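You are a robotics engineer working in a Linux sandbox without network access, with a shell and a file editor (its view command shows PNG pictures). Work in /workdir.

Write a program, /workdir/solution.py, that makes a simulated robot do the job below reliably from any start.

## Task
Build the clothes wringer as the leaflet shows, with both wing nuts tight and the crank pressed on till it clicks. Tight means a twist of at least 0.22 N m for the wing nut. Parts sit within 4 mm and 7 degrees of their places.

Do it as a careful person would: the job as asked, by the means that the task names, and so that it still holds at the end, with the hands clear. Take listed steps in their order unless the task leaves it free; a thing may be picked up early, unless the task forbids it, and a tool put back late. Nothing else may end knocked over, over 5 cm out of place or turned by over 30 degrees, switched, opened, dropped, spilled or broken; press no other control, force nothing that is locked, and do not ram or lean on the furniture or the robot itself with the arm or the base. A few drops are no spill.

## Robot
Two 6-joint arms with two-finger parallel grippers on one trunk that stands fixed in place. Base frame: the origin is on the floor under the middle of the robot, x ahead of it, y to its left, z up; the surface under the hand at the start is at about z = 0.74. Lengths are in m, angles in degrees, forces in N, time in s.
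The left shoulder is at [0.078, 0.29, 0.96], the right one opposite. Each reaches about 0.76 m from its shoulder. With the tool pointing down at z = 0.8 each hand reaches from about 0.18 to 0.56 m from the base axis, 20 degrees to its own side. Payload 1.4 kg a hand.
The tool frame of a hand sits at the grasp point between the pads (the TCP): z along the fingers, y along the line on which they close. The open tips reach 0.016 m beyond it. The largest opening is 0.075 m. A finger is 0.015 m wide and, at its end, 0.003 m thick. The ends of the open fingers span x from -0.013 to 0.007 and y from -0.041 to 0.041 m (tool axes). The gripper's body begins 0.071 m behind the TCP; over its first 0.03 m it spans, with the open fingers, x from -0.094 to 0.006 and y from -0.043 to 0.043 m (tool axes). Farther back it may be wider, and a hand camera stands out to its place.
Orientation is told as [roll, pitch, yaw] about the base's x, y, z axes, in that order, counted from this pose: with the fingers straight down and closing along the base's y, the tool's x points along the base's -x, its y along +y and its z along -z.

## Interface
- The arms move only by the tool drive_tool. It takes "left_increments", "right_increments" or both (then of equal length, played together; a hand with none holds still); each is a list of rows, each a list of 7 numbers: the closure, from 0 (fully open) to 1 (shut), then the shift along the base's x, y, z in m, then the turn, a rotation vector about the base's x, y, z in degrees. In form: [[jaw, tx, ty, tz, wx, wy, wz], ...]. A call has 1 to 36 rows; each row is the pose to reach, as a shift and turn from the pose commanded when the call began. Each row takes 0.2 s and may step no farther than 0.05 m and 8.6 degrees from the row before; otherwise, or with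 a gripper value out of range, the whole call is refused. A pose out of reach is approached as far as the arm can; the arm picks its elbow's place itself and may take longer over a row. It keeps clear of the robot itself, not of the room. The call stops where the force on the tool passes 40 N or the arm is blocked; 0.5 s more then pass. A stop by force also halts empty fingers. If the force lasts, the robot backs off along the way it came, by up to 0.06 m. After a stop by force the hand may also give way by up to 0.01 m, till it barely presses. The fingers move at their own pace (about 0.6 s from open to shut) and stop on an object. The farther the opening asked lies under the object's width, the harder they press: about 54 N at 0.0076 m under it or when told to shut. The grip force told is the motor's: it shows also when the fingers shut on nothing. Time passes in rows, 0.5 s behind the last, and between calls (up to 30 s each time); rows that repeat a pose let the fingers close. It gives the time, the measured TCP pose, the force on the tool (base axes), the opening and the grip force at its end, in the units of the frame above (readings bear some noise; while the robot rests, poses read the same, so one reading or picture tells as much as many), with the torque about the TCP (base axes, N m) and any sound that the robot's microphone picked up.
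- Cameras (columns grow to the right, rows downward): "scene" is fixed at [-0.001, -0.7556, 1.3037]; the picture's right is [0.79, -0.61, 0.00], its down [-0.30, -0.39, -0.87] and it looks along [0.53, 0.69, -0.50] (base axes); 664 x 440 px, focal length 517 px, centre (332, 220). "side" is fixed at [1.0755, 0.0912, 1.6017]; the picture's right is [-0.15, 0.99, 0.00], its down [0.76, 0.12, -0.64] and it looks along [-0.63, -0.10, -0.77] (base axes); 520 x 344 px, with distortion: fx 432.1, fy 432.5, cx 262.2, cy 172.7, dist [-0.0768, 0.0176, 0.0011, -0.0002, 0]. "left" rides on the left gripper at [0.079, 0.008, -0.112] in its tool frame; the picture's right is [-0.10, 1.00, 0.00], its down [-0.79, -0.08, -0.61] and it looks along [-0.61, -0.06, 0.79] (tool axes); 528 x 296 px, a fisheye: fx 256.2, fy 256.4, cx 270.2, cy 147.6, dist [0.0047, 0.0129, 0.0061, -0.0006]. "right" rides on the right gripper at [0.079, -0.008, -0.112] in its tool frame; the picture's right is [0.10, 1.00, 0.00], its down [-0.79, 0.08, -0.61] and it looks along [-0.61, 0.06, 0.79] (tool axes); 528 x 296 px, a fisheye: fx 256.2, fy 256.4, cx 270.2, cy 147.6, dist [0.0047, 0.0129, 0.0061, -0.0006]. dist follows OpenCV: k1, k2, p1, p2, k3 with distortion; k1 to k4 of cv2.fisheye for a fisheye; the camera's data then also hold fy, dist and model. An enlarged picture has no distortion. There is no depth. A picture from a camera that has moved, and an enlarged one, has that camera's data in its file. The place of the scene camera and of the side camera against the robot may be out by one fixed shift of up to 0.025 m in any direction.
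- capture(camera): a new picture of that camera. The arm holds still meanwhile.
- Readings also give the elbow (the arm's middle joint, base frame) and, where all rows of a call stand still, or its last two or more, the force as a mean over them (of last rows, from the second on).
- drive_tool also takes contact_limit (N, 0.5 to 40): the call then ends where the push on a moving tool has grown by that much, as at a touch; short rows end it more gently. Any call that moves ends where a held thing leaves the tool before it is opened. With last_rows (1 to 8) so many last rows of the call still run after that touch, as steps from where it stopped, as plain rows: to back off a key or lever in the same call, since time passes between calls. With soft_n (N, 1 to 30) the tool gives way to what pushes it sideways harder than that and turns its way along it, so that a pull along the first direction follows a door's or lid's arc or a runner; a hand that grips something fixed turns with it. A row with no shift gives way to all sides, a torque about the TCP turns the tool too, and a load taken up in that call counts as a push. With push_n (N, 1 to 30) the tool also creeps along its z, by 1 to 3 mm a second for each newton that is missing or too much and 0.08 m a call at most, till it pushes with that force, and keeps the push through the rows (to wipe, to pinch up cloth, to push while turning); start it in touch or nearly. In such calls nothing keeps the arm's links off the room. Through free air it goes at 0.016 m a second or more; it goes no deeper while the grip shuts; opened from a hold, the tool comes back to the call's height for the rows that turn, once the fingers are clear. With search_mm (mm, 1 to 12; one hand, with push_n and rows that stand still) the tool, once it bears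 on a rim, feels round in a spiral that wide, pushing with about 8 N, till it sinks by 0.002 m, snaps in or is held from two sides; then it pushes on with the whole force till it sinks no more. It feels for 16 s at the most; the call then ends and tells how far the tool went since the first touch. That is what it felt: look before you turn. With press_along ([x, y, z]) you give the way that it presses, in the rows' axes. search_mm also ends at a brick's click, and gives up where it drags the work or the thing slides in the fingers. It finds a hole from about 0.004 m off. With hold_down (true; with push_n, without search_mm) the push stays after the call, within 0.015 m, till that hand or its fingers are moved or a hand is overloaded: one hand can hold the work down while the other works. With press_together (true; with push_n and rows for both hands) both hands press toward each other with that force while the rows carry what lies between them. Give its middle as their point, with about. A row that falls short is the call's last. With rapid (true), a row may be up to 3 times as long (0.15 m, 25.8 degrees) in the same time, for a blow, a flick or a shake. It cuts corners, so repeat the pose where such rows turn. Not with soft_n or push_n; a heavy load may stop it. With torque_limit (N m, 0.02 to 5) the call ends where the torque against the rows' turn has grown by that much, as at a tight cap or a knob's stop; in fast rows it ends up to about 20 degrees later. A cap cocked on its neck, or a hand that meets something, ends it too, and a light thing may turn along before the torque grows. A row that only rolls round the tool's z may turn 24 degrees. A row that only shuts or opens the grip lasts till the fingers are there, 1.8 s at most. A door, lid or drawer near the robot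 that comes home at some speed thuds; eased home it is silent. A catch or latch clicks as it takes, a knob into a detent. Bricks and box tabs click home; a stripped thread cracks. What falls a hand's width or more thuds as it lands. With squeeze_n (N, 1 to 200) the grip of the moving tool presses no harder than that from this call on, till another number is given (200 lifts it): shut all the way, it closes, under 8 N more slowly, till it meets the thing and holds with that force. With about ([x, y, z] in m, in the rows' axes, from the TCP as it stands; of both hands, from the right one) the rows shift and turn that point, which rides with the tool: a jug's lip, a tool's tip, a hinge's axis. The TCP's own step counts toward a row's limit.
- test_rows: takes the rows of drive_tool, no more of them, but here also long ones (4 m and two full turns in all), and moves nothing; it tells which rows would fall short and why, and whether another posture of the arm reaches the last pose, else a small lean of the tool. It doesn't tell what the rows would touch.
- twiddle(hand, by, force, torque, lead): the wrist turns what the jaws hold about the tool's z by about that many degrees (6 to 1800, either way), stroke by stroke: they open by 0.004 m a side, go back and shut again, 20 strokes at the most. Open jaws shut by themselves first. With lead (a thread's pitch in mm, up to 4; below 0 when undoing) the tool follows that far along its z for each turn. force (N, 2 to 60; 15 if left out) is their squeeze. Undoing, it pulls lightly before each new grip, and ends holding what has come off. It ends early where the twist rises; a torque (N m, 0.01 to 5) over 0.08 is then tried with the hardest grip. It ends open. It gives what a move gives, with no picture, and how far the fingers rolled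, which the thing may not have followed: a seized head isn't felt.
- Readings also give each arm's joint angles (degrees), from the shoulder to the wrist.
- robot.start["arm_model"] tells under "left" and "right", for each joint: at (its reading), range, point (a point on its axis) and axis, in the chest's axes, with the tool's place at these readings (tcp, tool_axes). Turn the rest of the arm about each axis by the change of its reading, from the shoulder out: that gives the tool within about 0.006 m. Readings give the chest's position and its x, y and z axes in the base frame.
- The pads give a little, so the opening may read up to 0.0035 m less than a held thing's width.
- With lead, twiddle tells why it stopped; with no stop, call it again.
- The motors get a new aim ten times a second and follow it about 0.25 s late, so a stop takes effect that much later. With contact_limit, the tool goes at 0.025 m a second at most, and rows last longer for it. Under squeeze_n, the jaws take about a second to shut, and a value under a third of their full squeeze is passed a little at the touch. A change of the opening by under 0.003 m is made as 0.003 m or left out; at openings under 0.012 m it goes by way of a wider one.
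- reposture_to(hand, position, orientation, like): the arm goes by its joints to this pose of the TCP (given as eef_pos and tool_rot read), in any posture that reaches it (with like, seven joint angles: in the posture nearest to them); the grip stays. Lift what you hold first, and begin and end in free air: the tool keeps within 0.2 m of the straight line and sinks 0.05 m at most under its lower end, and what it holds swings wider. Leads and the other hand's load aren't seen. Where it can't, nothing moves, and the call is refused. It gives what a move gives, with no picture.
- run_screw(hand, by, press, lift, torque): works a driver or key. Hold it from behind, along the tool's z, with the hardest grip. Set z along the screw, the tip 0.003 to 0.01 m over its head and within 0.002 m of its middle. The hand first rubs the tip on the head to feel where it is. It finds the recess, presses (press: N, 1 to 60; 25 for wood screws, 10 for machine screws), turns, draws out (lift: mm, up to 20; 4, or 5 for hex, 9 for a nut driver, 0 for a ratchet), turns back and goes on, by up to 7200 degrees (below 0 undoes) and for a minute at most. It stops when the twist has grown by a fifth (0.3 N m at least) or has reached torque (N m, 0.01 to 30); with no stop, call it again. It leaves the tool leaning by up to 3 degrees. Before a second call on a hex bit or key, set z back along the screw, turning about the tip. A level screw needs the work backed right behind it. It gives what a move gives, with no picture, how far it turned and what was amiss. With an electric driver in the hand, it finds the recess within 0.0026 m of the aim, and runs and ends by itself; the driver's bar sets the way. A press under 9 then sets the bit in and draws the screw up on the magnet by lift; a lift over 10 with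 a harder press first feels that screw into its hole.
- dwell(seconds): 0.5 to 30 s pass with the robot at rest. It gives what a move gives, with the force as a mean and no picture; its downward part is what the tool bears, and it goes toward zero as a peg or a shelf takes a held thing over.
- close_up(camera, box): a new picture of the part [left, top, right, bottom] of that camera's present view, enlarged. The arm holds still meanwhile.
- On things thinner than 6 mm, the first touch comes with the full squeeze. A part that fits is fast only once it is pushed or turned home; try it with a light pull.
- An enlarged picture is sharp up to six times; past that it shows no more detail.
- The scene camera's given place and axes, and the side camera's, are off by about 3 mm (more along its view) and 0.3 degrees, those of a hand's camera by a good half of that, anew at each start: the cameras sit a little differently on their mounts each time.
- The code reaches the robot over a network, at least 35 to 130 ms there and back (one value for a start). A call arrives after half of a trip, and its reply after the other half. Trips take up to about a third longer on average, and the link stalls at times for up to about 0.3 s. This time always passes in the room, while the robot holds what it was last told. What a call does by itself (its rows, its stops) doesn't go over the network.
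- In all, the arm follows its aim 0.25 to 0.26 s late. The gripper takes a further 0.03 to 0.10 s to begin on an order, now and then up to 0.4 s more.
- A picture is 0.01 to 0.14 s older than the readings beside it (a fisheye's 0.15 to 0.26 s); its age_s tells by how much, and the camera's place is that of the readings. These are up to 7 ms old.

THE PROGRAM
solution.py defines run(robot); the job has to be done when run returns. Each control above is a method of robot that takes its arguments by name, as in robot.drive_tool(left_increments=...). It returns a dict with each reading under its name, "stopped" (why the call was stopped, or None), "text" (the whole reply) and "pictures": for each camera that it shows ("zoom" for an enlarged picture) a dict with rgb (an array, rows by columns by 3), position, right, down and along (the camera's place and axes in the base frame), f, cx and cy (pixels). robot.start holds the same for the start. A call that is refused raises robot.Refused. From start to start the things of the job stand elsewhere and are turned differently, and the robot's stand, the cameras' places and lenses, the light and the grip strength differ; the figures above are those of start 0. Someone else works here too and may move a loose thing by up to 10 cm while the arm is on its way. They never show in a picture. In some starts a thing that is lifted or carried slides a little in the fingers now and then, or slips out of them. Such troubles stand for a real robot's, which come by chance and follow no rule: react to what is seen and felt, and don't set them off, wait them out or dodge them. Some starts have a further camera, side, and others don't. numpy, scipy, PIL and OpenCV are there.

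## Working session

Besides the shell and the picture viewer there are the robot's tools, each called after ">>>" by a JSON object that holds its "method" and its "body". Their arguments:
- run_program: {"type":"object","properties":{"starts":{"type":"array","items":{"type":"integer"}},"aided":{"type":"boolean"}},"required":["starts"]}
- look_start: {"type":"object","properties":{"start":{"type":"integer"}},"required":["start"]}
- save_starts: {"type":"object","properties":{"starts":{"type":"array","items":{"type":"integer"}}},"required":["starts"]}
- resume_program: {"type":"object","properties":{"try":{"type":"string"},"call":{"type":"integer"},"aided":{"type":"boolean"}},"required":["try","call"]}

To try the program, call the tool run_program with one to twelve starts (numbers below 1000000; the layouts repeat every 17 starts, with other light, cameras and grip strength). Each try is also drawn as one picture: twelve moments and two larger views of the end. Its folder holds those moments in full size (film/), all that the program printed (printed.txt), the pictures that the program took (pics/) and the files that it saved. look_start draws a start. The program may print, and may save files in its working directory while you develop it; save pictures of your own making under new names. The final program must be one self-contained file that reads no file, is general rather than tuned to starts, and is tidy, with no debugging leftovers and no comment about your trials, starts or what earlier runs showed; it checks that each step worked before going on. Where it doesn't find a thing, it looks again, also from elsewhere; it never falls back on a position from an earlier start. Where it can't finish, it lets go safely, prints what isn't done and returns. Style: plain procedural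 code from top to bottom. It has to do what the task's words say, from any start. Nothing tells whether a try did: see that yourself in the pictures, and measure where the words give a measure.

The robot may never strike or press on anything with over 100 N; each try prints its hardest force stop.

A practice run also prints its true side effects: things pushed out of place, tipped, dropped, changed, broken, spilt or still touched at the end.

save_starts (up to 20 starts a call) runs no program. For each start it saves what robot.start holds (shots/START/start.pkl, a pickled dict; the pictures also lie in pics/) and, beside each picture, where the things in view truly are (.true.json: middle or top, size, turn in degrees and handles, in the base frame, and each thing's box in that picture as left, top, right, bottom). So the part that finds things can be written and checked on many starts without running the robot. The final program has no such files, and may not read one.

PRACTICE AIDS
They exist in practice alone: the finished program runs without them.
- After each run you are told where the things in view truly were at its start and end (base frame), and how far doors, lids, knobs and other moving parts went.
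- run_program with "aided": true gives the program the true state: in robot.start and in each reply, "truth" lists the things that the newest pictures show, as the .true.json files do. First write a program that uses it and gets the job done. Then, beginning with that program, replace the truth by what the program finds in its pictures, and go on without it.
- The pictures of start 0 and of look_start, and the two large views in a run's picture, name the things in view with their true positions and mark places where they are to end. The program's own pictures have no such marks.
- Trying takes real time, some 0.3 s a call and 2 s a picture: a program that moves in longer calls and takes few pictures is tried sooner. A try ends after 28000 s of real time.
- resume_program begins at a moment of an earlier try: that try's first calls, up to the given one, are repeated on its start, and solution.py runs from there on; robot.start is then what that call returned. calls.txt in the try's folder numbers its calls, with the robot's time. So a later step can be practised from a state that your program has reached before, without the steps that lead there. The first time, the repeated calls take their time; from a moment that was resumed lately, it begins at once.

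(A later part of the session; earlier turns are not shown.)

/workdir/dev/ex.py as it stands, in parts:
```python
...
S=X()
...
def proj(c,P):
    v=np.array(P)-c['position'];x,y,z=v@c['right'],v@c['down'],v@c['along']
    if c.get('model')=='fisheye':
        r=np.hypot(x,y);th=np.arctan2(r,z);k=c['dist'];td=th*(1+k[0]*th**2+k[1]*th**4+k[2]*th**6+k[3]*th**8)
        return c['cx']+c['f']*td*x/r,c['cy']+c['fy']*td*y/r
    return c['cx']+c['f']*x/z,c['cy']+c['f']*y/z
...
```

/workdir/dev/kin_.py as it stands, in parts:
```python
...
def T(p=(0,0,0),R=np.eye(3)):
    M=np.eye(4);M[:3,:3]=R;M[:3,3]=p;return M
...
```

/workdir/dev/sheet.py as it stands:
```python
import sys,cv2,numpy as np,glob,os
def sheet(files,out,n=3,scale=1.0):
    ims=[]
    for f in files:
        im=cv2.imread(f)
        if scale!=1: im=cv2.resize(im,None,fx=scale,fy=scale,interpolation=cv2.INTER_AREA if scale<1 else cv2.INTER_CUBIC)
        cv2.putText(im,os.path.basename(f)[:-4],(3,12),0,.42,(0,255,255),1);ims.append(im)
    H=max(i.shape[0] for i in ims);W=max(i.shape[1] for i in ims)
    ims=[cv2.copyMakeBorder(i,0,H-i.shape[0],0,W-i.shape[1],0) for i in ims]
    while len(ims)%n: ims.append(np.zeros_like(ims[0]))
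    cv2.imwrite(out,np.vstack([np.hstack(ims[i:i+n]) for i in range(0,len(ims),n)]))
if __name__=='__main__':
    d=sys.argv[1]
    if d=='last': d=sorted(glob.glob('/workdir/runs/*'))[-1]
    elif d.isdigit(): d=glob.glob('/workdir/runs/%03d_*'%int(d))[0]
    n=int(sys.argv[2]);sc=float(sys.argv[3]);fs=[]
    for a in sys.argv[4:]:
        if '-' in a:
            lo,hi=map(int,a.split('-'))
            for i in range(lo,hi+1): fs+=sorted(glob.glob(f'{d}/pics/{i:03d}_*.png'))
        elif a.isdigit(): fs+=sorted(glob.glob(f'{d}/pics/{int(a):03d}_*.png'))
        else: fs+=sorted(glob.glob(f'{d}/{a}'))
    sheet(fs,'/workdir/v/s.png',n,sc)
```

View /workdir/v/s.png

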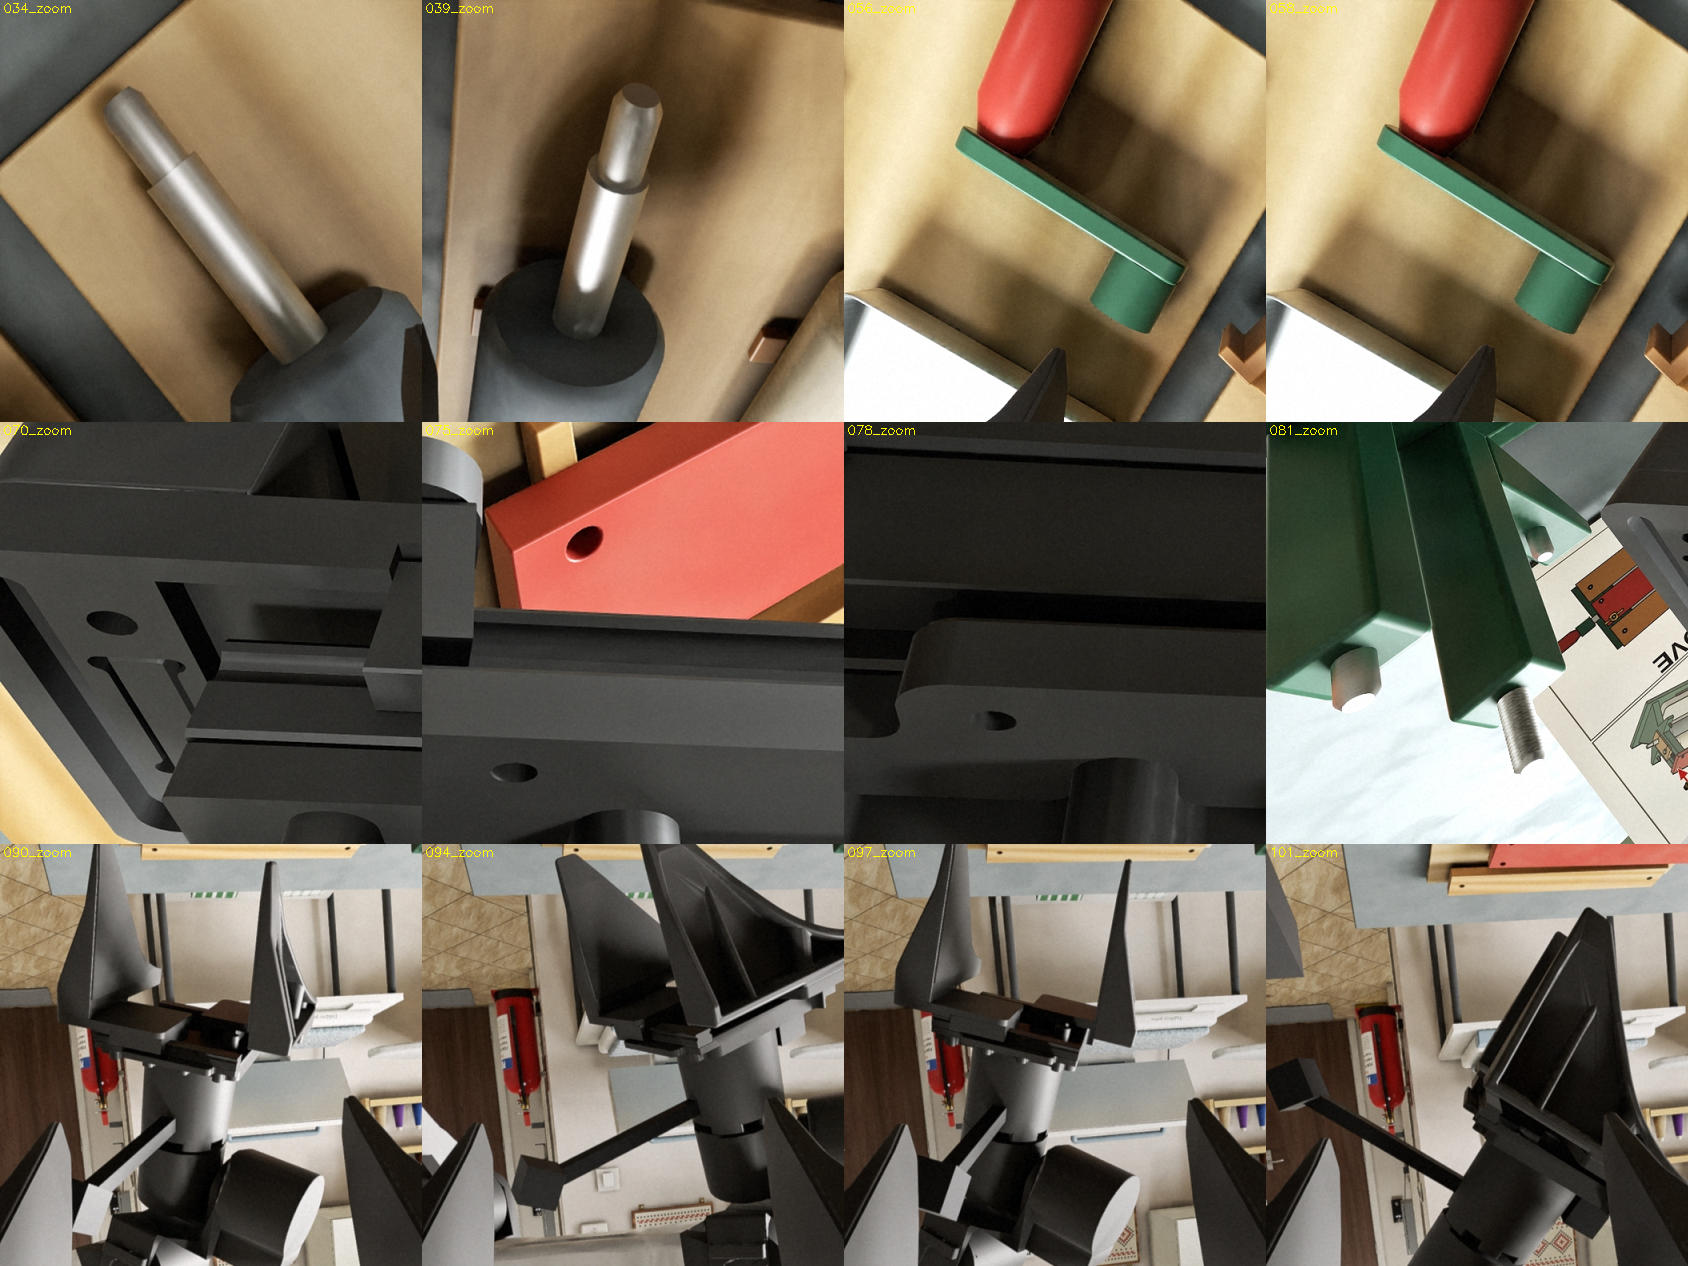

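```bash
cd /workdir
mkdir -p src; cat > src/10_geometry.py <<'EOF'
"""Builds the clothes wringer of the leaflet with both arms.

Every part has a solid model. The models are fitted to the edges in the cameras' pictures, which gives the
poses of the parts and, from the frame, the true poses of the hands. Grips are chosen by reach and clearance.
Lengths are in m (the models' drawings in mm), angles in degrees, poses are 4 x 4 matrices in the base frame.
"""
from types import SimpleNamespace

import cv2
import numpy as np
from scipy.spatial import ConvexHull
from scipy.spatial.transform import Rotation

MM = 0.001
X, Y, Z = np.eye(3)


# ---------------------------------------------------------------- poses

def pose(position=(0, 0, 0), rotation=np.eye(3)):
    matrix = np.eye(4)
    matrix[:3, :3] = rotation
    matrix[:3, 3] = position
    return matrix


def rot(axis, degrees=1.0):
    return Rotation.from_rotvec(np.radians(degrees) * np.asarray(axis, float)).as_matrix()


def turn(axis, degrees=1.0):
    return pose(rotation=rot(axis, degrees))


def inverse(matrix):
    return pose(-matrix[:3, :3].T @ matrix[:3, 3], matrix[:3, :3].T)


def apply(matrix, points):
    return np.asarray(points) @ matrix[:3, :3].T + matrix[:3, 3]


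def unit(vectors):
    return vectors / (np.linalg.norm(vectors, axis=-1, keepdims=True) + 1e-12)


def shifted(matrix, shift):
    return pose(matrix[:3, 3] + shift, matrix[:3, :3])


def difference(target, start):
    """The shift and the rotation vector (degrees) that lead from start to target, in base axes."""
    spin = Rotation.from_matrix(target[:3, :3] @ start[:3, :3].T).as_rotvec(degrees=True)
    return target[:3, 3] - start[:3, 3], spin


def moved(start, shift, spin):
    return pose(start[:3, 3] + shift, rot(spin) @ start[:3, :3])


def gap(first, second):
    shift, spin = difference(first, second)
    return np.linalg.norm(shift), np.linalg.norm(spin)


def blend(start, target, share):
    shift, spin = difference(target, start)
    return moved(start, share * shift, share * spin)


# ---------------------------------------------------------------- solid models

def prism(outline, low, high, axis=2):
    """Corners of a convex outline drawn out along an axis."""
    return np.array([np.insert(np.array(point, float), axis, end) for point in outline for end in (low, high)])


def block(x, y, z):
    return np.array([(a, b, c) for a in x for b in y for c in z], float)


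def lathe(profile, centre=(0, 0), axis=2, sides=20):
    """Corners of a convex turned shape; the profile lists (place along the axis, radius)."""
    angles = np.arange(sides) * 2 * np.pi / sides
    return np.array([np.insert(centre + radius * np.array([np.cos(a), np.sin(a)]), axis, place)
                     for place, radius in profile for a in angles])


def depth_in(planes, points):
    """How far points lie outside a convex solid (negative inside)."""
    return (points @ planes[:, :3].T + planes[:, 3]).max(axis=-1)


def make_model(shapes, spacing=1.5, marks=()):
    """A union of convex shapes with points sampled on its edges. Marks add edges but no matter."""
    hulls = [ConvexHull(shape * MM) for shape in list(shapes) + list(marks)]
    solids = [np.unique(np.round(hull.equations, 6), axis=0) for hull in hulls[:len(shapes)]]
    rows = []
    for index, hull in enumerate(hulls):
        samples = []
        for face, neighbours in enumerate(hull.neighbors):
            for corner, other in enumerate(neighbours):
                first, second = hull.equations[face, :3], hull.equations[other, :3]
                if other < face or first @ second > 0.9995:
                    continue
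                a, b = hull.points[np.delete(hull.simplices[face], corner)]
                length = np.linalg.norm(b - a)
                count = max(1, round(length / (spacing * MM)))
                for share in (np.arange(count) + 0.5) / count:
                    samples.append([*(a + share * (b - a)), *(b - a) / length, *first, *second, length / count])
        samples = np.array(samples)
        points, first, second = samples[:, :3], samples[:, 6:9], samples[:, 9:12]
        sharp = (first * second).sum(1) < 0.85
        covered = np.zeros((3, len(points)), bool)
        for probe, way in enumerate((first + second, first - second, second - first)):
            for planes in solids[:index] + solids[index + 1:] if index < len(solids) else ():
                covered[probe] |= depth_in(planes, points + 0.3 * MM * unit(way)) < 0
        keep = np.where(sharp, covered.sum(0) % 2 == 0, ~covered[0])
        rows.append(np.column_stack([samples, sharp])[keep])
    rows = np.vstack(rows)
    corners = [hull.points[hull.vertices] for hull in hulls[:len(shapes)]]
    middles = np.array([(c.min(0) + c.max(0)) / 2 for c in corners])
    everything = np.vstack(corners)
    return SimpleNamespace(
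        points=rows[:, :3], tangents=rows[:, 3:6], first=rows[:, 6:9], second=rows[:, 9:12],
        lengths=rows[:, 12], sharp=rows[:, 13] > 0, solids=solids, corners=everything, middles=middles,
        radii=np.array([np.linalg.norm(c - m, axis=1).max() for c, m in zip(corners, middles)]),
        centre=(everything.min(0) + everything.max(0)) / 2, size=np.linalg.norm(np.ptp(everything, axis=0)) / 2)


def hidden(model, eye, points):
    """Which of the points the model hides from the eye, all in the model's frame."""
    result = np.zeros(len(points), bool)
    rays = eye - points
    lengths = (rays * rays).sum(1)
    for planes, middle, radius in zip(model.solids, model.middles, model.radii):
        share = np.clip(((middle - points) * rays).sum(1) / lengths, 0, 1)
        near = np.flatnonzero(~result & (((points + share[:, None] * rays - middle) ** 2).sum(1) < radius ** 2))
        if len(near):
            height = points[near] @ planes[:, :3].T + planes[:, 3] + 0.15 * MM
            slope = rays[near] @ planes[:, :3].T + 1e-12
            crossing = -height / slope
            result[near] = np.where(slope < 0, crossing, 0).max(1).clip(0) < np.where(slope > 0, crossing, 1).min(1)
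    return result
EOF
cat > src/30_vision.py <<'EOF'


# ---------------------------------------------------------------- fitting models to pictures

def make_view(picture):
    axes = np.column_stack([picture['right'], picture['down'], picture['along']])
    tones = cv2.GaussianBlur(np.log(picture['rgb'].astype(np.float32) + 25), (0, 0), 0.7)
    return SimpleNamespace(rgb=picture['rgb'], tones=tones, f=picture['f'], cx=picture['cx'], cy=picture['cy'],
                           pose=pose(picture['position'], Rotation.from_matrix(axes).as_matrix()),
                           screens=[], responses={})


def project(view, points):
    local = apply(inverse(view.pose), points)
    return local[..., :2] / np.maximum(local[..., 2:], 0.01) * view.f + (view.cx - 0.5, view.cy - 0.5)


def in_picture(view, pixels, border=4):
    return ((pixels > border) & (pixels < np.array(view.rgb.shape[1::-1]) - 1 - border)).all(-1)


def visible_edges(view, model, place, screens=(), most=500):
    """Indices of the model's edge samples that the view shows."""
    eye = apply(inverse(place), view.pose[:3, 3])
    rays = unit(eye - model.points)
    first, second = (rays * model.first).sum(1), (rays * model.second).sum(1)
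    shown = np.where(model.sharp, np.maximum(first, second) > 0, first * second < 0)
    shown &= np.abs((rays * model.tangents).sum(1)) < 0.97
    index = np.flatnonzero(shown & in_picture(view, project(view, apply(place, model.points))))
    index = index[::len(index) // (2 * most) + 1]
    index = index[~hidden(model, eye, model.points[index])]
    for other, other_place in list(screens) + view.screens:
        back = inverse(other_place)
        index = index[~hidden(other, apply(back, view.pose[:3, 3]), apply(back @ place, model.points[index]))]
    return index


def edge_pixels(view, points, tangents):
    """Where edge samples lie in the picture, and the edges' normals there."""
    pixels = project(view, points)
    ways = unit(project(view, points + 0.1 * MM * tangents) - pixels)
    return pixels, ways[..., ::-1] * (1, -1)


def edge_candidates(view, pixels, normals, reach):
    """The edges that cross each sample's normal: their offsets in pixels and their strengths from 0 to 1."""
    across = np.arange(-reach - 2, reach + 3)[None, :, None, None] * normals[:, None, None]
    along = np.arange(-4, 5, 2)[None, None, :, None] * (normals[:, ::-1] * (1, -1))[:, None, None]
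    grid = (pixels[:, None, None] + across + along).astype(np.float32).reshape(len(pixels), -1, 2)
    strips = cv2.remap(view.tones, grid, None, cv2.INTER_LINEAR, borderMode=cv2.BORDER_REPLICATE)
    strips = strips.reshape(len(pixels), -1, 5, 3)
    steps = strips[:, 2:] - strips[:, :-2]
    mean = steps.mean(2)
    slope = np.sqrt((mean ** 2).mean(2))
    scatter = np.sqrt(((steps - mean[:, :, None]) ** 2).mean((2, 3)))
    before, here, after = slope[:, :-2], slope[:, 1:-1], slope[:, 2:]
    offsets = np.arange(-reach, reach + 1) + ((after - before) / (4 * here - 2 * before - 2 * after + 1e-9)).clip(-1, 1)
    strengths = here ** 2 / (here ** 2 + 0.035 ** 2 + 2 * scatter[:, 1:-1] ** 2)
    return offsets, strengths * ((here >= before) & (here > after))


def refine(views, bodies, pivot, slack, reaches=(12, 5, 3), screens=()):
    """Moves rigidly joined bodies, a list of (model, pose), until their edges meet the pictures' edges.

    The slack is the 6 x 6 spread of the shift of the pivot and of the turn about it (radians) that is
    believed possible. Returns the motion, the share of the edges that were met and the spread that is left.
    """
    belief = np.linalg.inv(slack)
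    total, information, met, seen = np.zeros(6), belief, 0.0, 0.0
    motion = np.eye(4)
    for reach in reaches:
        slopes, offsets, strengths, weights = [], [], [], []
        placed = [(model, motion @ place) for model, place in bodies]
        for view in views:
            for number, (model, place) in enumerate(placed):
                index = visible_edges(view, model, place, list(screens) + placed[:number] + placed[number + 1:])
                if len(index) < 3:
                    continue
                points = apply(place, model.points[index])
                pixels, normals = edge_pixels(view, points, model.tangents[index] @ place[:3, :3].T)
                local = apply(inverse(view.pose), points)
                pull = np.column_stack([normals, -(normals * local[:, :2]).sum(1) / local[:, 2]])
                pull = pull * view.f / local[:, 2:] @ view.pose[:3, :3].T
                slopes.append(np.hstack([pull, np.cross(points - pivot - total[:3], pull)]))
                found = edge_candidates(view, pixels, normals, reach)
                offsets.append(found[0])
                strengths.append(found[1])
                weights.append((model.lengths[index] * view.f / local[:, 2] / 8).clip(0, 1))
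        if not slopes:
            return SimpleNamespace(motion=motion, score=0.0, count=0.0, spread=slack)
        slopes, offsets, strengths, weights = map(np.concatenate, (slopes, offsets, strengths, weights))
        step = np.zeros(6)
        for width in np.geomspace(max(reach / 2, 1.2), max(reach / 6, 1.0), 7):
            misses = offsets - (slopes @ step)[:, None]
            likely = strengths * np.exp(-0.5 * (misses / width) ** 2)
            trust = weights * likely.sum(1) / (likely.sum(1) + 0.25) / (2 * width) ** 2
            miss = (likely * misses).sum(1) / (likely.sum(1) + 1e-9)
            information = slopes.T * trust @ slopes + belief
            step += np.linalg.solve(information, slopes.T @ (trust * miss) - belief @ (total + step))
        misses = offsets - (slopes @ step)[:, None]
        met, seen = weights @ (strengths * np.exp(-0.5 * (misses / 1.5) ** 2)).max(1), weights.sum()
        motion = moved(pose(pivot + total[:3]), step[:3], np.degrees(step[3:])) @ pose(-pivot - total[:3]) @ motion
        total += step
    return SimpleNamespace(motion=motion, score=met / seen, count=seen, spread=np.linalg.inv(information))


def spread_of(shift, degrees, axes=np.eye(3)):
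    """A 6 x 6 spread from the uncertainties along and about three axes."""
    result = np.zeros((6, 6))
    result[:3, :3] = axes * (np.ones(3) * shift) ** 2 @ axes.T
    result[3:, 3:] = axes * np.radians(np.ones(3) * degrees) ** 2 @ axes.T
    return result


def responses(view, shrink):
    """Maps of how clear an edge is near each pixel, for eight directions, on a smaller picture."""
    if shrink not in view.responses:
        small = cv2.resize(view.tones, None, fx=1 / shrink, fy=1 / shrink, interpolation=cv2.INTER_AREA)
        dx, dy = cv2.Sobel(small, cv2.CV_32F, 1, 0) / 4, cv2.Sobel(small, cv2.CV_32F, 0, 1) / 4
        xx, xy, yy = (dx * dx).mean(2), (dx * dy).mean(2), (dy * dy).mean(2)
        power = xx + yy
        clear = power / (power + 0.06 ** 2 + 0.7 * cv2.GaussianBlur(power, (0, 0), 2.5))
        maps = []
        for angle in np.arange(8) * np.pi / 8:
            c, s = np.cos(angle), np.sin(angle)
            agree = (c * c * xx + 2 * c * s * xy + s * s * yy) / (power + 1e-9)
            layer = cv2.dilate((clear * agree ** 4).astype(np.float32), np.ones((2, 2)))
            maps.append(cv2.GaussianBlur(layer, (0, 0), 0.8))
        view.responses[shrink] = np.array(maps)
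    return view.responses[shrink]


def slide_scores(view, points, tangents, reach, shrink):
    """How well edge samples fit for each shift across the picture of up to reach small pixels."""
    pixels, normals = edge_pixels(view, points, tangents)
    maps = responses(view, shrink)
    ways = np.round(np.arctan2(normals[:, 1], normals[:, 0]) * 8 / np.pi).astype(int) % 8
    cells = np.round((pixels + 0.5) / shrink).astype(int)
    steps = np.arange(-reach, reach + 1)
    rows = (cells[:, 1, None] + steps).clip(0, maps.shape[1] - 1)
    columns = (cells[:, 0, None] + steps).clip(0, maps.shape[2] - 1)
    return maps[ways[:, None, None], rows[:, :, None], columns[:, None, :]].mean(0)


def best_shifts(scores, count):
    """The highest separate peaks of a map of slide_scores, as (score, shift in small pixels)."""
    rows, columns = np.nonzero(scores >= cv2.dilate(scores, np.ones((5, 5))))
    order = np.argsort(-scores[rows, columns])[:count]
    return [(scores[rows[k], columns[k]], np.array([columns[k], rows[k]]) - len(scores) // 2) for k in order]


def sideways(view, point, pixels):
    """The shift, square to the view, that moves a point by so many pixels."""
    return view.pose[:3, :2] @ pixels * apply(inverse(view.pose), point)[2] / view.f


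def register(view, bodies, pivot, slack, reach, rolls=(0,), screens=(), tries=3):
    """Like refine for one view, where the bodies may lie up to reach (m) aside and be rolled about the view."""
    sight = pivot - view.pose[:3, 3]
    pixels = reach * view.f / max(0.05, sight @ view.pose[:3, 2])
    shrink = int(np.clip(pixels / 20, 2, 4))
    points, tangents = [], []
    for number, (model, place) in enumerate(bodies):
        index = visible_edges(view, model, place, list(screens) + bodies[:number] + bodies[number + 1:])
        points.append(apply(place, model.points[index]))
        tangents.append(model.tangents[index] @ place[:3, :3].T)
    points, tangents = np.vstack(points), np.vstack(tangents)
    if len(points) < 10:
        return SimpleNamespace(motion=np.eye(4), score=0.0, count=0.0, spread=slack)
    thin = slice(None, None, len(points) // 250 + 1)
    guesses = []
    for roll in rolls:
        spin = pose(pivot) @ turn(unit(sight), roll) @ pose(-pivot)
        scores = slide_scores(view, apply(spin, points[thin]), tangents[thin] @ spin[:3, :3].T,
                              int(pixels / shrink) + 1, shrink)
        guesses += [(score, shifted(spin, sideways(view, pivot, shift * shrink)))
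                    for score, shift in best_shifts(scores, tries)]
    fits = []
    for _, guess in sorted(guesses, key=lambda entry: -entry[0])[:tries]:
        fit = refine([view], [(model, guess @ place) for model, place in bodies], apply(guess, pivot), slack,
                     (4 * shrink, 6, 3), screens)
        fit.motion = fit.motion @ guess
        fits.append(fit)
    return max(fits, key=lambda fit: fit.score)
EOF
cat > dev/tools.py <<'EOF'
import sys,os,json,glob,pickle,time
def load(*names):
    g={}
    for n in names: exec(compile(open(glob.glob(f'/workdir/src/{n}*.py')[0]).read(),n,'exec'),g)
    return g
import numpy as np,cv2
def pic(run,n):
    f=glob.glob('/workdir/runs/%03d_*/pics/%03d_*.png'%(run,n))[0]
    d=json.load(open(f[:-3]+'json'));d['rgb']=cv2.imread(f)[:,:,::-1].copy();return d
def overlay(G,view,bodies,scale=1.5,screens=(),cols=((0,255,255),(255,0,255),(0,0,255),(255,255,0)),text=''):
    im=cv2.resize(view.rgb[:,:,::-1],None,fx=scale,fy=scale,interpolation=cv2.INTER_CUBIC)
    for k,(m,p) in enumerate(bodies):
        i=G['visible_edges'](view,m,p,list(screens)+[b for j,b in enumerate(bodies) if j!=k],most=3000)
        px=(G['project'](view,G['apply'](p,m.points[i]))+.5)*scale-.5
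        for u,v in px: cv2.circle(im,(int(u*16),int(v*16)),12,cols[k%len(cols)],-1,cv2.LINE_AA,4)
    cv2.putText(im,text,(3,14),0,.5,(0,255,0),1)
    return im
def tile(ims,n,out='/workdir/v/s.png'):
    H=max(i.shape[0] for i in ims);W=max(i.shape[1] for i in ims)
    ims=[cv2.copyMakeBorder(i,0,H-i.shape[0],0,W-i.shape[1],0) for i in ims]
    while len(ims)%n: ims.append(np.zeros_like(ims[0]))
    cv2.imwrite(out,np.vstack([np.hstack(ims[i:i+n]) for i in range(0,len(ims),n)]))
EOF
cat > dev/tri.py <<'EOF'
from tools import *
G=load('10','30');globals().update(G)
# hand-picked points in the scene zoom
v=make_view(pic(2,7))
def ray(u,w): return v.pose[:3,:3]@np.array([(u-v.cx)/v.f,(w-v.cy)/v.f,1])
from scipy.optimize import least_squares
F=np.array([.555,.01,.74])
obs=[((-.075,-.15,0),(366,412)),((.075,-.15,0),(517,343)),((-.075,.15,0),(160,258))]
r=least_squares(lambda d:np.r_[np.concatenate([project(v,F+d+p)-q for p,q in obs]),d*50],np.zeros(3));print(r.x,r.fun.round(1))
F=F+r.x
def on(u,w,ax,val):
    d=ray(u,w);c=v.pose[:3,3]-F;return ((c+d*(val-c[ax])/d[ax])*1e3).round(1)
print('base top',on(365,400,1,-.15))
for y in(-.125,):
  for n,p in dict(stud=(453,110),pin=(406,138),bpin=(365,259),bpin2=(486,217)).items(): print(n,on(*p,1,y))
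for n,p in dict(p1a=(405,156),p1b=(421,151),p2a=(451,144),p2b=(467,139),slot1=(419,298),slot2=(447,286),foot1=(359,386),foot2=(497,326),top2=(463,281),br1=(350,291),br1b=(351,298),br2=(507,230),br3=(404,306)).items(): print(n,on(*p,1,-.134))
for n,p in dict(r1=(234,277),r2=(317,335),r3=(231,247),r4=(286,230),r5=(338,241)).items(): print(n,on(*p,2,.014))
EOF
cd dev; python3 tri.py
```

```text
[-1.08138903e-04  2.52682740e-02 -6.84084966e-05] [-0.8 -0.1  0.2  2.   0.7 -2.  -0.   1.3 -0. ]
base top [ -75.6 -150.    11.2]
stud [  21.8 -125.   203.9]
pin [ -20.3 -125.   193.6]
bpin [ -56.3 -125.   110.2]
bpin2 [  58.  -125.   108.5]
p1a [ -28.3 -134.   185.4]
p1b [ -14.1 -134.   185.3]
p2a [  13.1 -134.   183.3]
p2b [  28.  -134.   183.2]
slot1 [ -13.5 -134.    67.3]
slot2 [  13.4 -134.    68.1]
foot1 [ -69.1 -134.    12.1]
foot2 [  66.7 -134.    13.3]
top2 [  29.2 -134.    67. ]
br1 [ -76.3 -134.    95.2]
br1b [ -75.5 -134.    89.3]
br2 [  71.9 -134.    96.8]
br3 [ -27.6 -134.    65.5]
r1 [-56.4  57.9  14. ]
r2 [-54.3 -59.7  14. ]
r3 [-30.  104.9  14. ]
r4 [ 26.3 102.5  14. ]
r5 [50.8 57.2 14. ]
```

```bash
cd /workdir/dev; cat > dims.py <<'EOF'
from tools import *
G=load('10','30');globals().update(G)
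from scipy.spatial import cKDTree
def calibrate(build,P,free,obs,rounds=(8,4,3),spacing=2,tie=None):
    """obs: list of [view, pose]; each view gets own pose"""
    for reach in rounds:
        m=build(P,spacing);D=[]
        for k in free:
            Q=dict(P);Q[k]+=0.1;m2=build(Q,spacing)
            key=lambda a:np.hstack([a.points,0.004*(a.first+a.second),0.004*np.abs(a.tangents)])
            _,j=cKDTree(key(m2)).query(key(m));d=m2.points[j]-m.points;d-=m2.tangents[j]*(d*m2.tangents[j]).sum(1)[:,None]
            d[np.linalg.norm(d,axis=1)>0.0003]=0;D.append(d/0.1)
        D=np.array(D);n=len(free);N=n+6*len(obs);Js=[];O=[];Sg=[];W=[]
        for i,(v,p) in enumerate(obs):
            idx=visible_edges(v,m,p,most=2000);pts=apply(p,m.points[idx]);px,nr=edge_pixels(v,pts,m.tangents[idx]@p[:3,:3].T)
            loc=apply(inverse(v.pose),pts);pull=np.column_stack([nr,-(nr*loc[:,:2]).sum(1)/loc[:,2]])*v.f/loc[:,2:]@v.pose[:3,:3].T
            J=np.zeros((len(idx),N));J[:,:n]=np.einsum('kij,ij->ik',D[:,idx],pull@p[:3,:3]);J[:,n+6*i:n+6*i+6]=np.hstack([pull,np.cross(pts-p[:3,3],pull)])
            o,s=edge_candidates(v,px,nr,reach);Js.append(J);O.append(o);Sg.append(s);W.append((m.lengths[idx]*v.f/loc[:,2]/8).clip(0,1))
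        J,O,Sg,W=map(np.concatenate,(Js,O,Sg,W));x=np.zeros(N);B=np.diag(np.r_[np.ones(n)/1.5**2,np.tile([1e4]*3+[400]*3,len(obs))])
        for w in np.geomspace(max(reach/2,1.2),max(reach/6,1),8):
            mi=O-(J@x)[:,None];L=Sg*np.exp(-.5*(mi/w)**2);t=W*L.sum(1)/(L.sum(1)+.25)/(2*w)**2;r=(L*mi).sum(1)/(L.sum(1)+1e-9)
            H=J.T*t@J+B;x+=np.linalg.solve(H,J.T@(t*r)-B@x)
        for k,d in zip(free,x): P[k]+=d
        for i,o in enumerate(obs): o[1]=moved(o[1],x[n+6*i:n+6*i+3],np.degrees(x[n+6*i+3:n+6*i+6]))
    sd=np.sqrt(np.diag(np.linalg.inv(H)))
    print(' '.join(f'{k}={P[k]:.2f}({s:.2f})' for k,s in zip(free,sd)))
    return build(P,spacing)
EOF
cat > cal_frame.py <<'EOF'
from dims import *
def build(P,sp):
    p=SimpleNamespace(**P);S=[block((-75,75),(-150,150),(0,p.hb))]
    for s in(1,-1):
        y=sorted((s*(p.yc-p.ht),s*(p.yc+p.ht)));yp=sorted((s*(p.yc-p.hp),s*(p.yc+p.hp)));yb=sorted((s*(p.yc-p.hbk),s*(p.yc+p.hbk)))
        S.append(prism([(-p.fx,p.hb),(p.fx,p.hb),(p.tx,p.tz),(-p.tx,p.tz)],*y,axis=1))
        S.append(block((s*p.ri,s*p.ro),(-p.rl,p.rl),(p.hb,p.rh)));S.append(block((-p.sl,p.sl),(s*p.si,s*p.so),(p.hb,p.rh)))
        for t in(1,-1):
            S.append(block((t*p.xi,t*p.xo),yp,(p.tz,p.top)))
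            S.append(prism([(t*p.xo,p.b0),(t*p.xo,p.bz),(t*p.bx,p.bz),(t*p.bx,p.b1)],*yb,axis=1))
            S.append(lathe([(p.bz,p.pr),(p.pz-3,p.pr),(p.pz,p.pr-1.2)],(t*p.px,s*p.yc)))
            S.append(lathe([(p.top,p.sr),(p.sz-1,p.sr),(p.sz,p.sr-.7)] if s*t<0 else [(p.top,p.qr),(p.qz-3,p.qr),(p.qz,p.qr-1.2)],(t*p.sx,s*p.yc)))
    return make_model(S,sp)
P=dict(hb=12,yc=125,ht=9,hp=9,hbk=9,fx=68,tx=29,tz=68,ri=52,ro=55,rl=60,rh=16,sl=30,si=102,so=105,xi=13,xo=28,top=184,b0=67,bz=96,bx=74,b1=89,pr=3.5,pz=109,px=57,sr=3,sz=206,qr=3.5,qz=194,sx=21)
m=build(P,2);F=pose((.555,.01,.74));obs=[]
for r,n,sh in [(2,7,.025),(2,6,.025),(2,11,.025),(2,12,.025),(2,14,.025)]+[(3,n,0) for n in(5,9,12,16,19,24,27,30,34,37)]:
    v=make_view(pic(r,n));p=shifted(F,(0,sh,0));t=time.time()
    c=apply(inverse(v.pose),apply(p,m.points));ok=in_picture(v,project(v,apply(p,m.points)),-50);piv=apply(p,m.points)[ok].mean(0)
    f=register(v,[(m,p)],piv,spread_of(.01,3),.03,rolls=(-3,0,3));print(r,n,round(f.score,2),round(f.count),(f.motion@p)[:3,3].round(4),difference(f.motion,np.eye(4))[1].round(1),round(time.time()-t,2))
    if f.score>.2: obs.append([v,f.motion@p])
for k in range(3): m=calibrate(build,P,list(P),obs,spacing=1.5)
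tile([overlay(G,v,[(m,p)],1.3) for v,p in [obs[0],obs[1],obs[-4],obs[-1]]],2)
pickle.dump(P,open('frameP.pkl','wb'))
EOF
python3 cal_frame.py
```

```text
2 7 0.61 209 [0.5499 0.0311 0.7409] [0.2 0.4 0.7] 0.07
2 6 0.57 227 [0.5504 0.036  0.7351] [-0.6  1.3  1.9] 0.05
2 11 0.69 208 [0.5452 0.0135 0.7529] [-0.1  0.1  0.1] 0.06
2 12 0.66 273 [0.5466 0.0134 0.7527] [-0.2 -0.3  0.1] 0.07
2 14 0.66 147 [0.5431 0.0136 0.7499] [-0.2 -0.1 -0.1] 0.05
3 5 0.67 163 [ 0.5458 -0.005   0.7427] [-3.1  1.7 -0.3] 0.06
3 9 0.67 260 [ 0.5485 -0.0027  0.7424] [-2.4  1.5 -0.4] 0.07
3 12 0.71 206 [ 0.5496 -0.0022  0.745 ] [-3.1  1.4 -0.1] 0.07
3 16 0.61 163 [0.5552 0.0018 0.7505] [-2.5  0.2 -0. ] 0.06
3 19 0.7 404 [ 0.554  -0.0036  0.7415] [-2.7  0.5 -0.1] 0.06
3 24 0.68 162 [0.5497 0.0175 0.74  ] [ 2.5  2.4 -0.6] 0.06
3 27 0.67 251 [0.5482 0.0186 0.7396] [ 1.2  2.6 -1.2] 0.07
3 30 0.73 216 [0.5551 0.0139 0.7424] [ 2.5  1.8 -0.8] 0.07
3 34 0.6 166 [0.5569 0.0172 0.7515] [ 2.4  1.2 -1.1] 0.07
3 37 0.69 409 [0.5571 0.0192 0.7427] [ 2.2  1.8 -1.2] 0.06
hb=14.11(0.23) yc=126.44(0.12) ht=8.81(0.11) hp=8.86(0.04) hbk=8.69(0.09) fx=66.21(0.28) tx=28.22(0.35) tz=70.99(0.33) ri=54.58(0.11) ro=54.88(0.11) rl=61.08(0.45) rh=17.86(0.24) sl=29.48(0.60) si=102.90(0.22) so=106.59(0.25) xi=14.54(0.08) xo=27.21(0.09) top=188.07(0.36) b0=68.80(0.46) bz=99.79(0.29) bx=75.62(0.24) b1=92.83(0.46) pr=2.56(0.17) pz=113.73(0.57) px=56.52(0.26) sr=2.83(0.08) sz=209.09(0.42) qr=2.95(0.11) qz=199.28(0.44) sx=20.81(0.14)
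hb=14.74(0.23) yc=126.51(0.13) ht=8.78(0.11) hp=8.86(0.04) hbk=8.68(0.09) fx=66.28(0.28) tx=28.31(0.35) tz=71.86(0.34) ri=54.99(0.11) ro=54.61(0.11) rl=61.11(0.44) rh=18.55(0.24) sl=29.48(0.62) si=103.02(0.22) so=106.72(0.25) xi=14.55(0.08) xo=27.19(0.10) top=189.10(0.36) b0=69.67(0.46) bz=100.71(0.29) bx=75.72(0.24) b1=93.78(0.46) pr=2.54(0.17) pz=115.58(0.57) px=56.73(0.25) sr=2.83(0.08) sz=210.27(0.42) qr=2.89(0.11) qz=200.43(0.45) sx=20.80(0.14)
hb=14.85(0.23) yc=126.51(0.13) ht=8.78(0.11) hp=8.87(0.04) hbk=8.70(0.09) fx=66.30(0.28) tx=28.32(0.35) tz=72.03(0.34) ri=54.96(0.11) ro=54.60(0.11) rl=61.07(0.45) rh=18.61(0.24) sl=29.47(0.67) si=103.14(0.23) so=106.69(0.25) xi=14.56(0.08) xo=27.20(0.10) top=189.36(0.36) b0=69.85(0.47) bz=100.89(0.30) bx=75.72(0.24) b1=93.99(0.47) pr=2.51(0.17) pz=116.04(0.58) px=56.75(0.25) sr=2.83(0.08) sz=210.59(0.42) qr=2.96(0.11) qz=200.69(0.45) sx=20.84(0.14)
```

View /workdir/v/s.png

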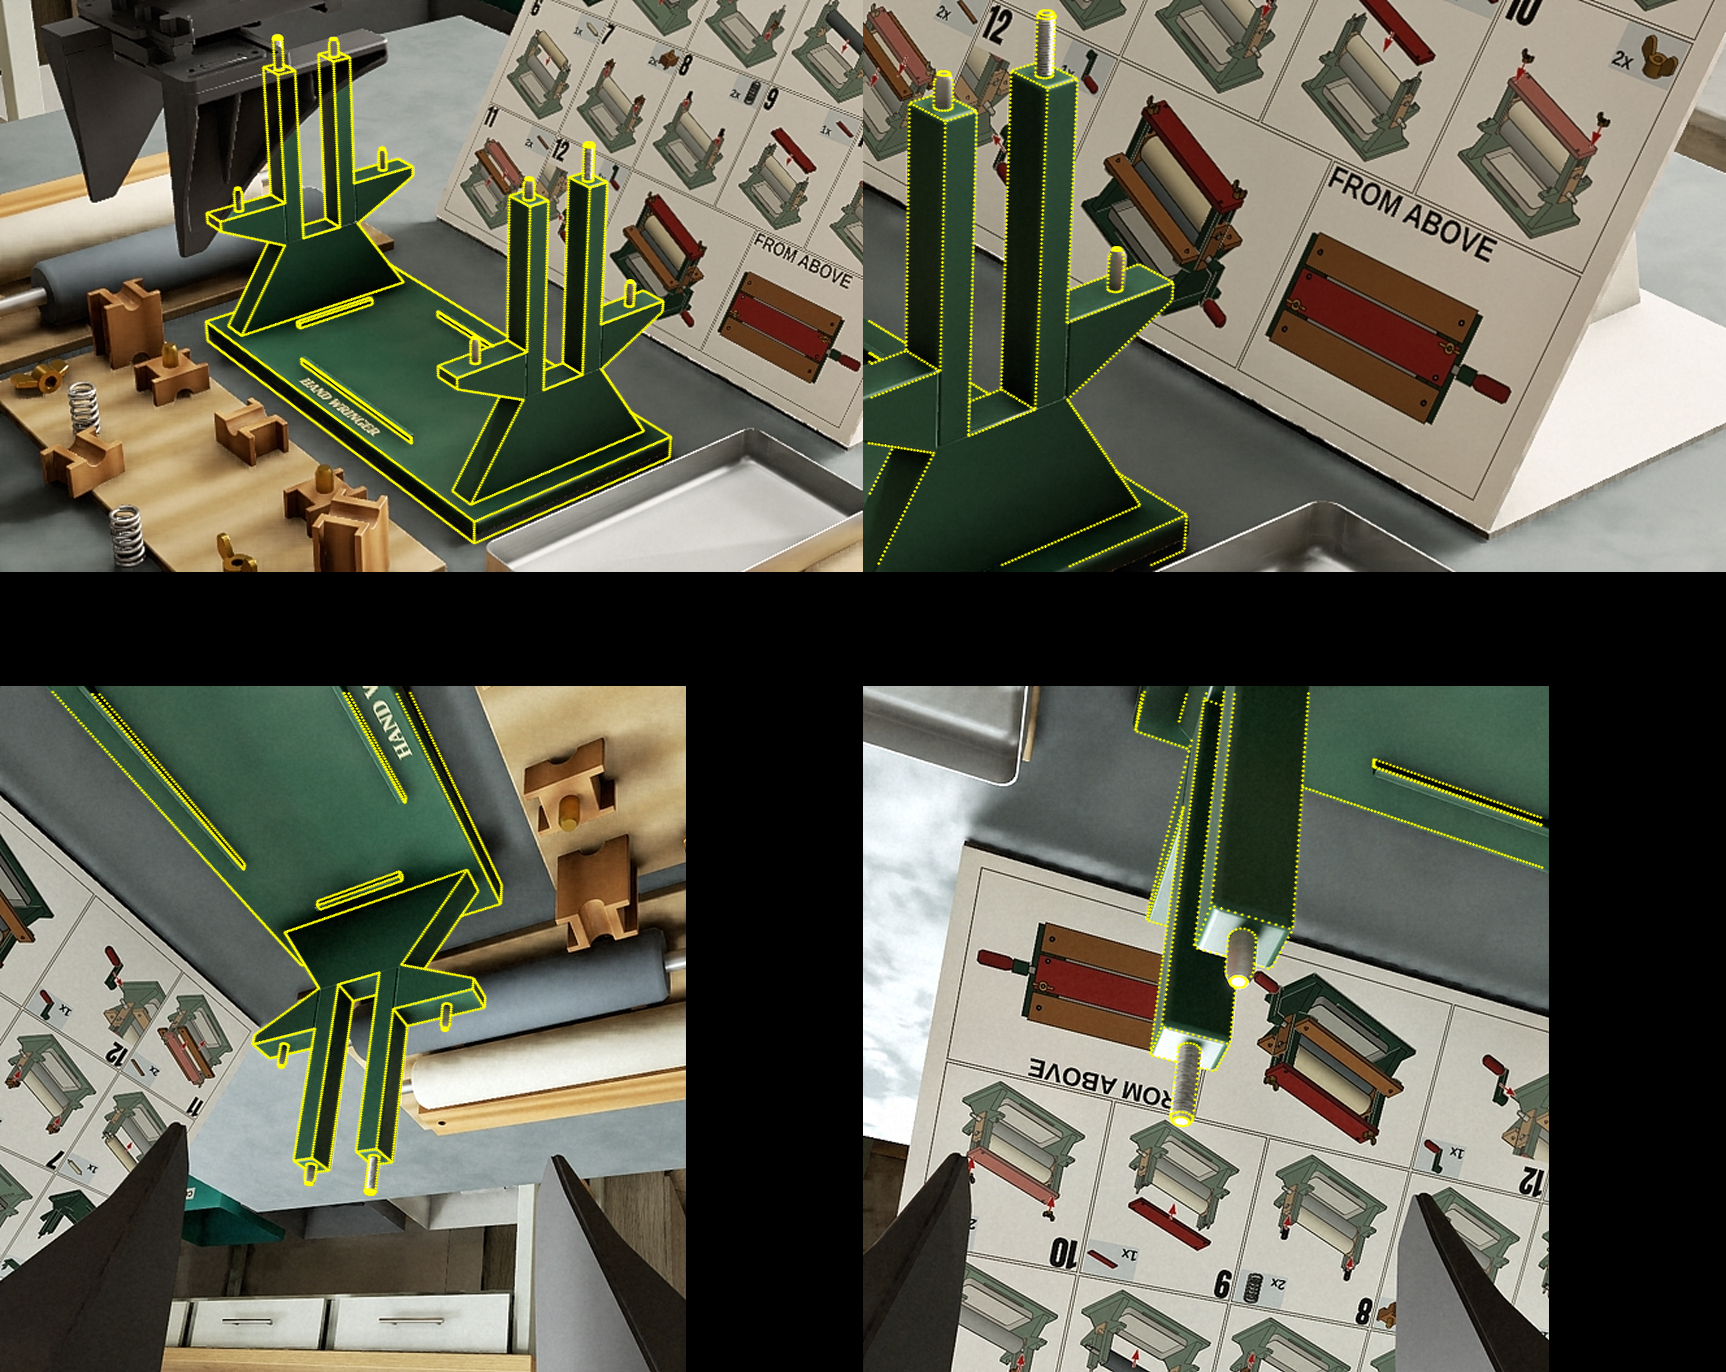

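```bash
cd /workdir/dev; cat > cal_small.py <<'EOF'
from dims import *
def bearing(P,sp,H,top,bot,pin=False):
    p=SimpleNamespace(**P);S=[]
    xs=-p.r*np.cos(np.linspace(0,np.pi,9));zs=p.r*np.sin(np.linspace(0,np.pi,9))
    xs=np.r_[-p.cx,xs,p.cx];zs=np.r_[0,zs,0];H=H+p.dh
    for i in range(len(xs)-1):
        S.append(prism([(xs[j],z) for j in(i,i+1) for z in(bot*zs[j],H-top*zs[j])],-p.hy,p.hy,axis=1))
    for s in(1,-1):
        for t in(1,-1): S.append(block((s*p.cx,s*p.hx),(t*p.gy,t*p.hy),(0,H)))
    if pin: S.append(lathe([(H,p.pr),(H+p.ph-p.pc,p.pr),(H+p.ph,p.pt)]))
    return make_model(S,sp)
def init(m,run,ns,p,reach=.015):
    obs=[]
    for n in ns:
        v=make_view(pic(run,n));f=register(v,[(m,p)],apply(p,m.centre),spread_of(.005,4),reach,rolls=(-4,0,4));print(n,round(f.score,2),end='; ')
        obs.append([v,f.motion@p])
    return obs
def at(x,y,z,yaw): return pose((x,y,z),rot(Z,yaw))
ims=[]
if __name__=='__main__':
  for H,top,bot,pin,sets in[(20,0,1,True,[(4,(5,7),at(.423,.098,.748,0))]),(45,1,1,False,[(4,(10,12),at(.423,.156,.748,0)),(4,(44,47),at(.401,-.138,.748,34))]),(20,1,0,False,[(4,(15,17),at(.428,.01,.748,92))])]:
    P=dict(r=6.3,cx=13.5,hx=19,hy=13.5,gy=9.7,dh=0,pr=4.5,ph=12,pc=3,pt=3)
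    b=lambda P,sp:bearing(P,sp,H,top,bot,pin);m=b(P,.8);obs=sum([init(m,*s) for s in sets],[])
    for k in range(2): m=calibrate(b,P,['r','cx','hy','gy','dh']+(['pr','ph','pc','pt'] if pin else []),obs,spacing=.8)
    ims+=[overlay(G,v,[(m,p)],.8) for v,p in obs[:2]]
  def nut(P,sp):
    p=SimpleNamespace(**P);S=[lathe([(0,p.r),(p.h,p.r)],sides=24)]
    for s in(1,-1): S.append(prism([(s*x,z) for x,z in[(p.r-1.5,p.z0),(p.x1,p.z1),(p.x2,p.z2),(p.x3,p.z3),(p.x4,p.z4),(p.x5,p.z5),(p.r-2,p.z6)]],-p.t,p.t,axis=1))
    return make_model(S,sp,[lathe([(-.05,p.hr),(p.h+.05,p.hr)],sides=16)])
  P=dict(r=8,h=10,z0=1.5,x1=16.5,z1=9,x2=18,z2=12,x3=18,z3=18,x4=16,z4=21,x5=13,z5=20.5,z6=9,t=2,hr=3)
  m=nut(P,.8)
  best=[]
  for R in (rot(Z,-177+90)@rot(X,90),rot(Z,-177+90)@rot(X,-90),rot(Z,-177)@rot(X,90),rot(Z,-177)@rot(X,-90)):
    p=pose((.36,.151,.756),R)@pose((0,0,-.0105));v=make_view(pic(4,20));best.append((register(v,[(m,p)],apply(p,m.centre),spread_of(.005,4),.015).score,p))
  print([round(b[0],2) for b in best]);p=max(best,key=lambda b:b[0])[1]
  obs=init(m,4,(20,22,24),p)
  for k in range(2): m=calibrate(nut,P,list(P),obs,spacing=.6,rounds=(14,8,4))
  ims+=[overlay(G,v,[(m,p)],.8) for v,p in obs]
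  def spring(P,sp):
    p=SimpleNamespace(**P);return make_model([lathe([(0,p.r-.6),(1,p.r),(p.h-1,p.r),(p.h,p.r-.6)],sides=24)],sp,[lathe([(p.h-1,p.ri),(p.h+.05,p.ri)])])
  P=dict(r=8.5,h=31,ri=6);m=spring(P,.8);obs=init(m,4,(27,29,32),at(.357,.084,.748,0));m=calibrate(spring,P,['ri'],obs,spacing=.8)
  ims+=[overlay(G,v,[(m,p)],.8) for v,p in obs]
  tile(ims,4)
EOF
python3 cal_small.py
```

```text
5 0.52; 7 0.61; r=7.11(0.13) cx=12.83(0.06) hy=13.69(0.05) gy=9.82(0.05) dh=-0.95(0.18) pr=5.03(0.05) ph=14.41(0.14) pc=3.30(0.38) pt=3.63(0.07)
r=6.83(0.13) cx=12.20(0.06) hy=13.66(0.06) gy=9.87(0.05) dh=-1.60(0.17) pr=5.03(0.05) ph=14.34(0.14) pc=3.24(0.40) pt=3.63(0.07)
10 0.56; 12 0.65; 44 0.63; 47 0.19; r=6.94(0.03) cx=12.25(0.04) hy=13.70(0.04) gy=9.81(0.03) dh=0.57(0.17)
r=6.93(0.03) cx=12.22(0.04) hy=13.68(0.04) gy=9.74(0.03) dh=0.54(0.17)
15 0.57; 17 0.58; r=6.77(0.03) cx=12.41(0.04) hy=13.63(0.06) gy=10.11(0.06) dh=0.91(0.12)
r=6.77(0.03) cx=12.42(0.04) hy=13.64(0.06) gy=10.11(0.06) dh=0.91(0.12)
[np.float64(0.4), np.float64(0.35), np.float64(0.41), np.float64(0.31)]
20 0.43; 22 0.48; 24 0.59; r=7.59(0.17) h=11.01(0.24) z0=2.27(0.17) x1=17.26(0.38) z1=8.92(0.23) x2=17.68(0.37) z2=11.95(1.01) x3=17.52(0.38) z3=18.89(0.41) x4=15.42(0.37) z4=20.76(0.44) x5=11.12(0.25) z5=20.38(0.44) z6=9.70(0.38) t=2.01(0.07) hr=3.29(0.15)
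r=7.70(0.17) h=10.96(0.24) z0=2.28(0.17) x1=17.43(0.39) z1=9.18(0.24) x2=17.64(0.38) z2=12.22(1.42) x3=17.47(0.38) z3=18.87(0.42) x4=15.34(0.36) z4=20.71(0.44) x5=11.07(0.25) z5=20.30(0.44) z6=9.83(0.38) t=2.01(0.07) hr=3.30(0.15)
27 0.6; 29 0.62; 32 0.66; ri=5.76(0.05)
```

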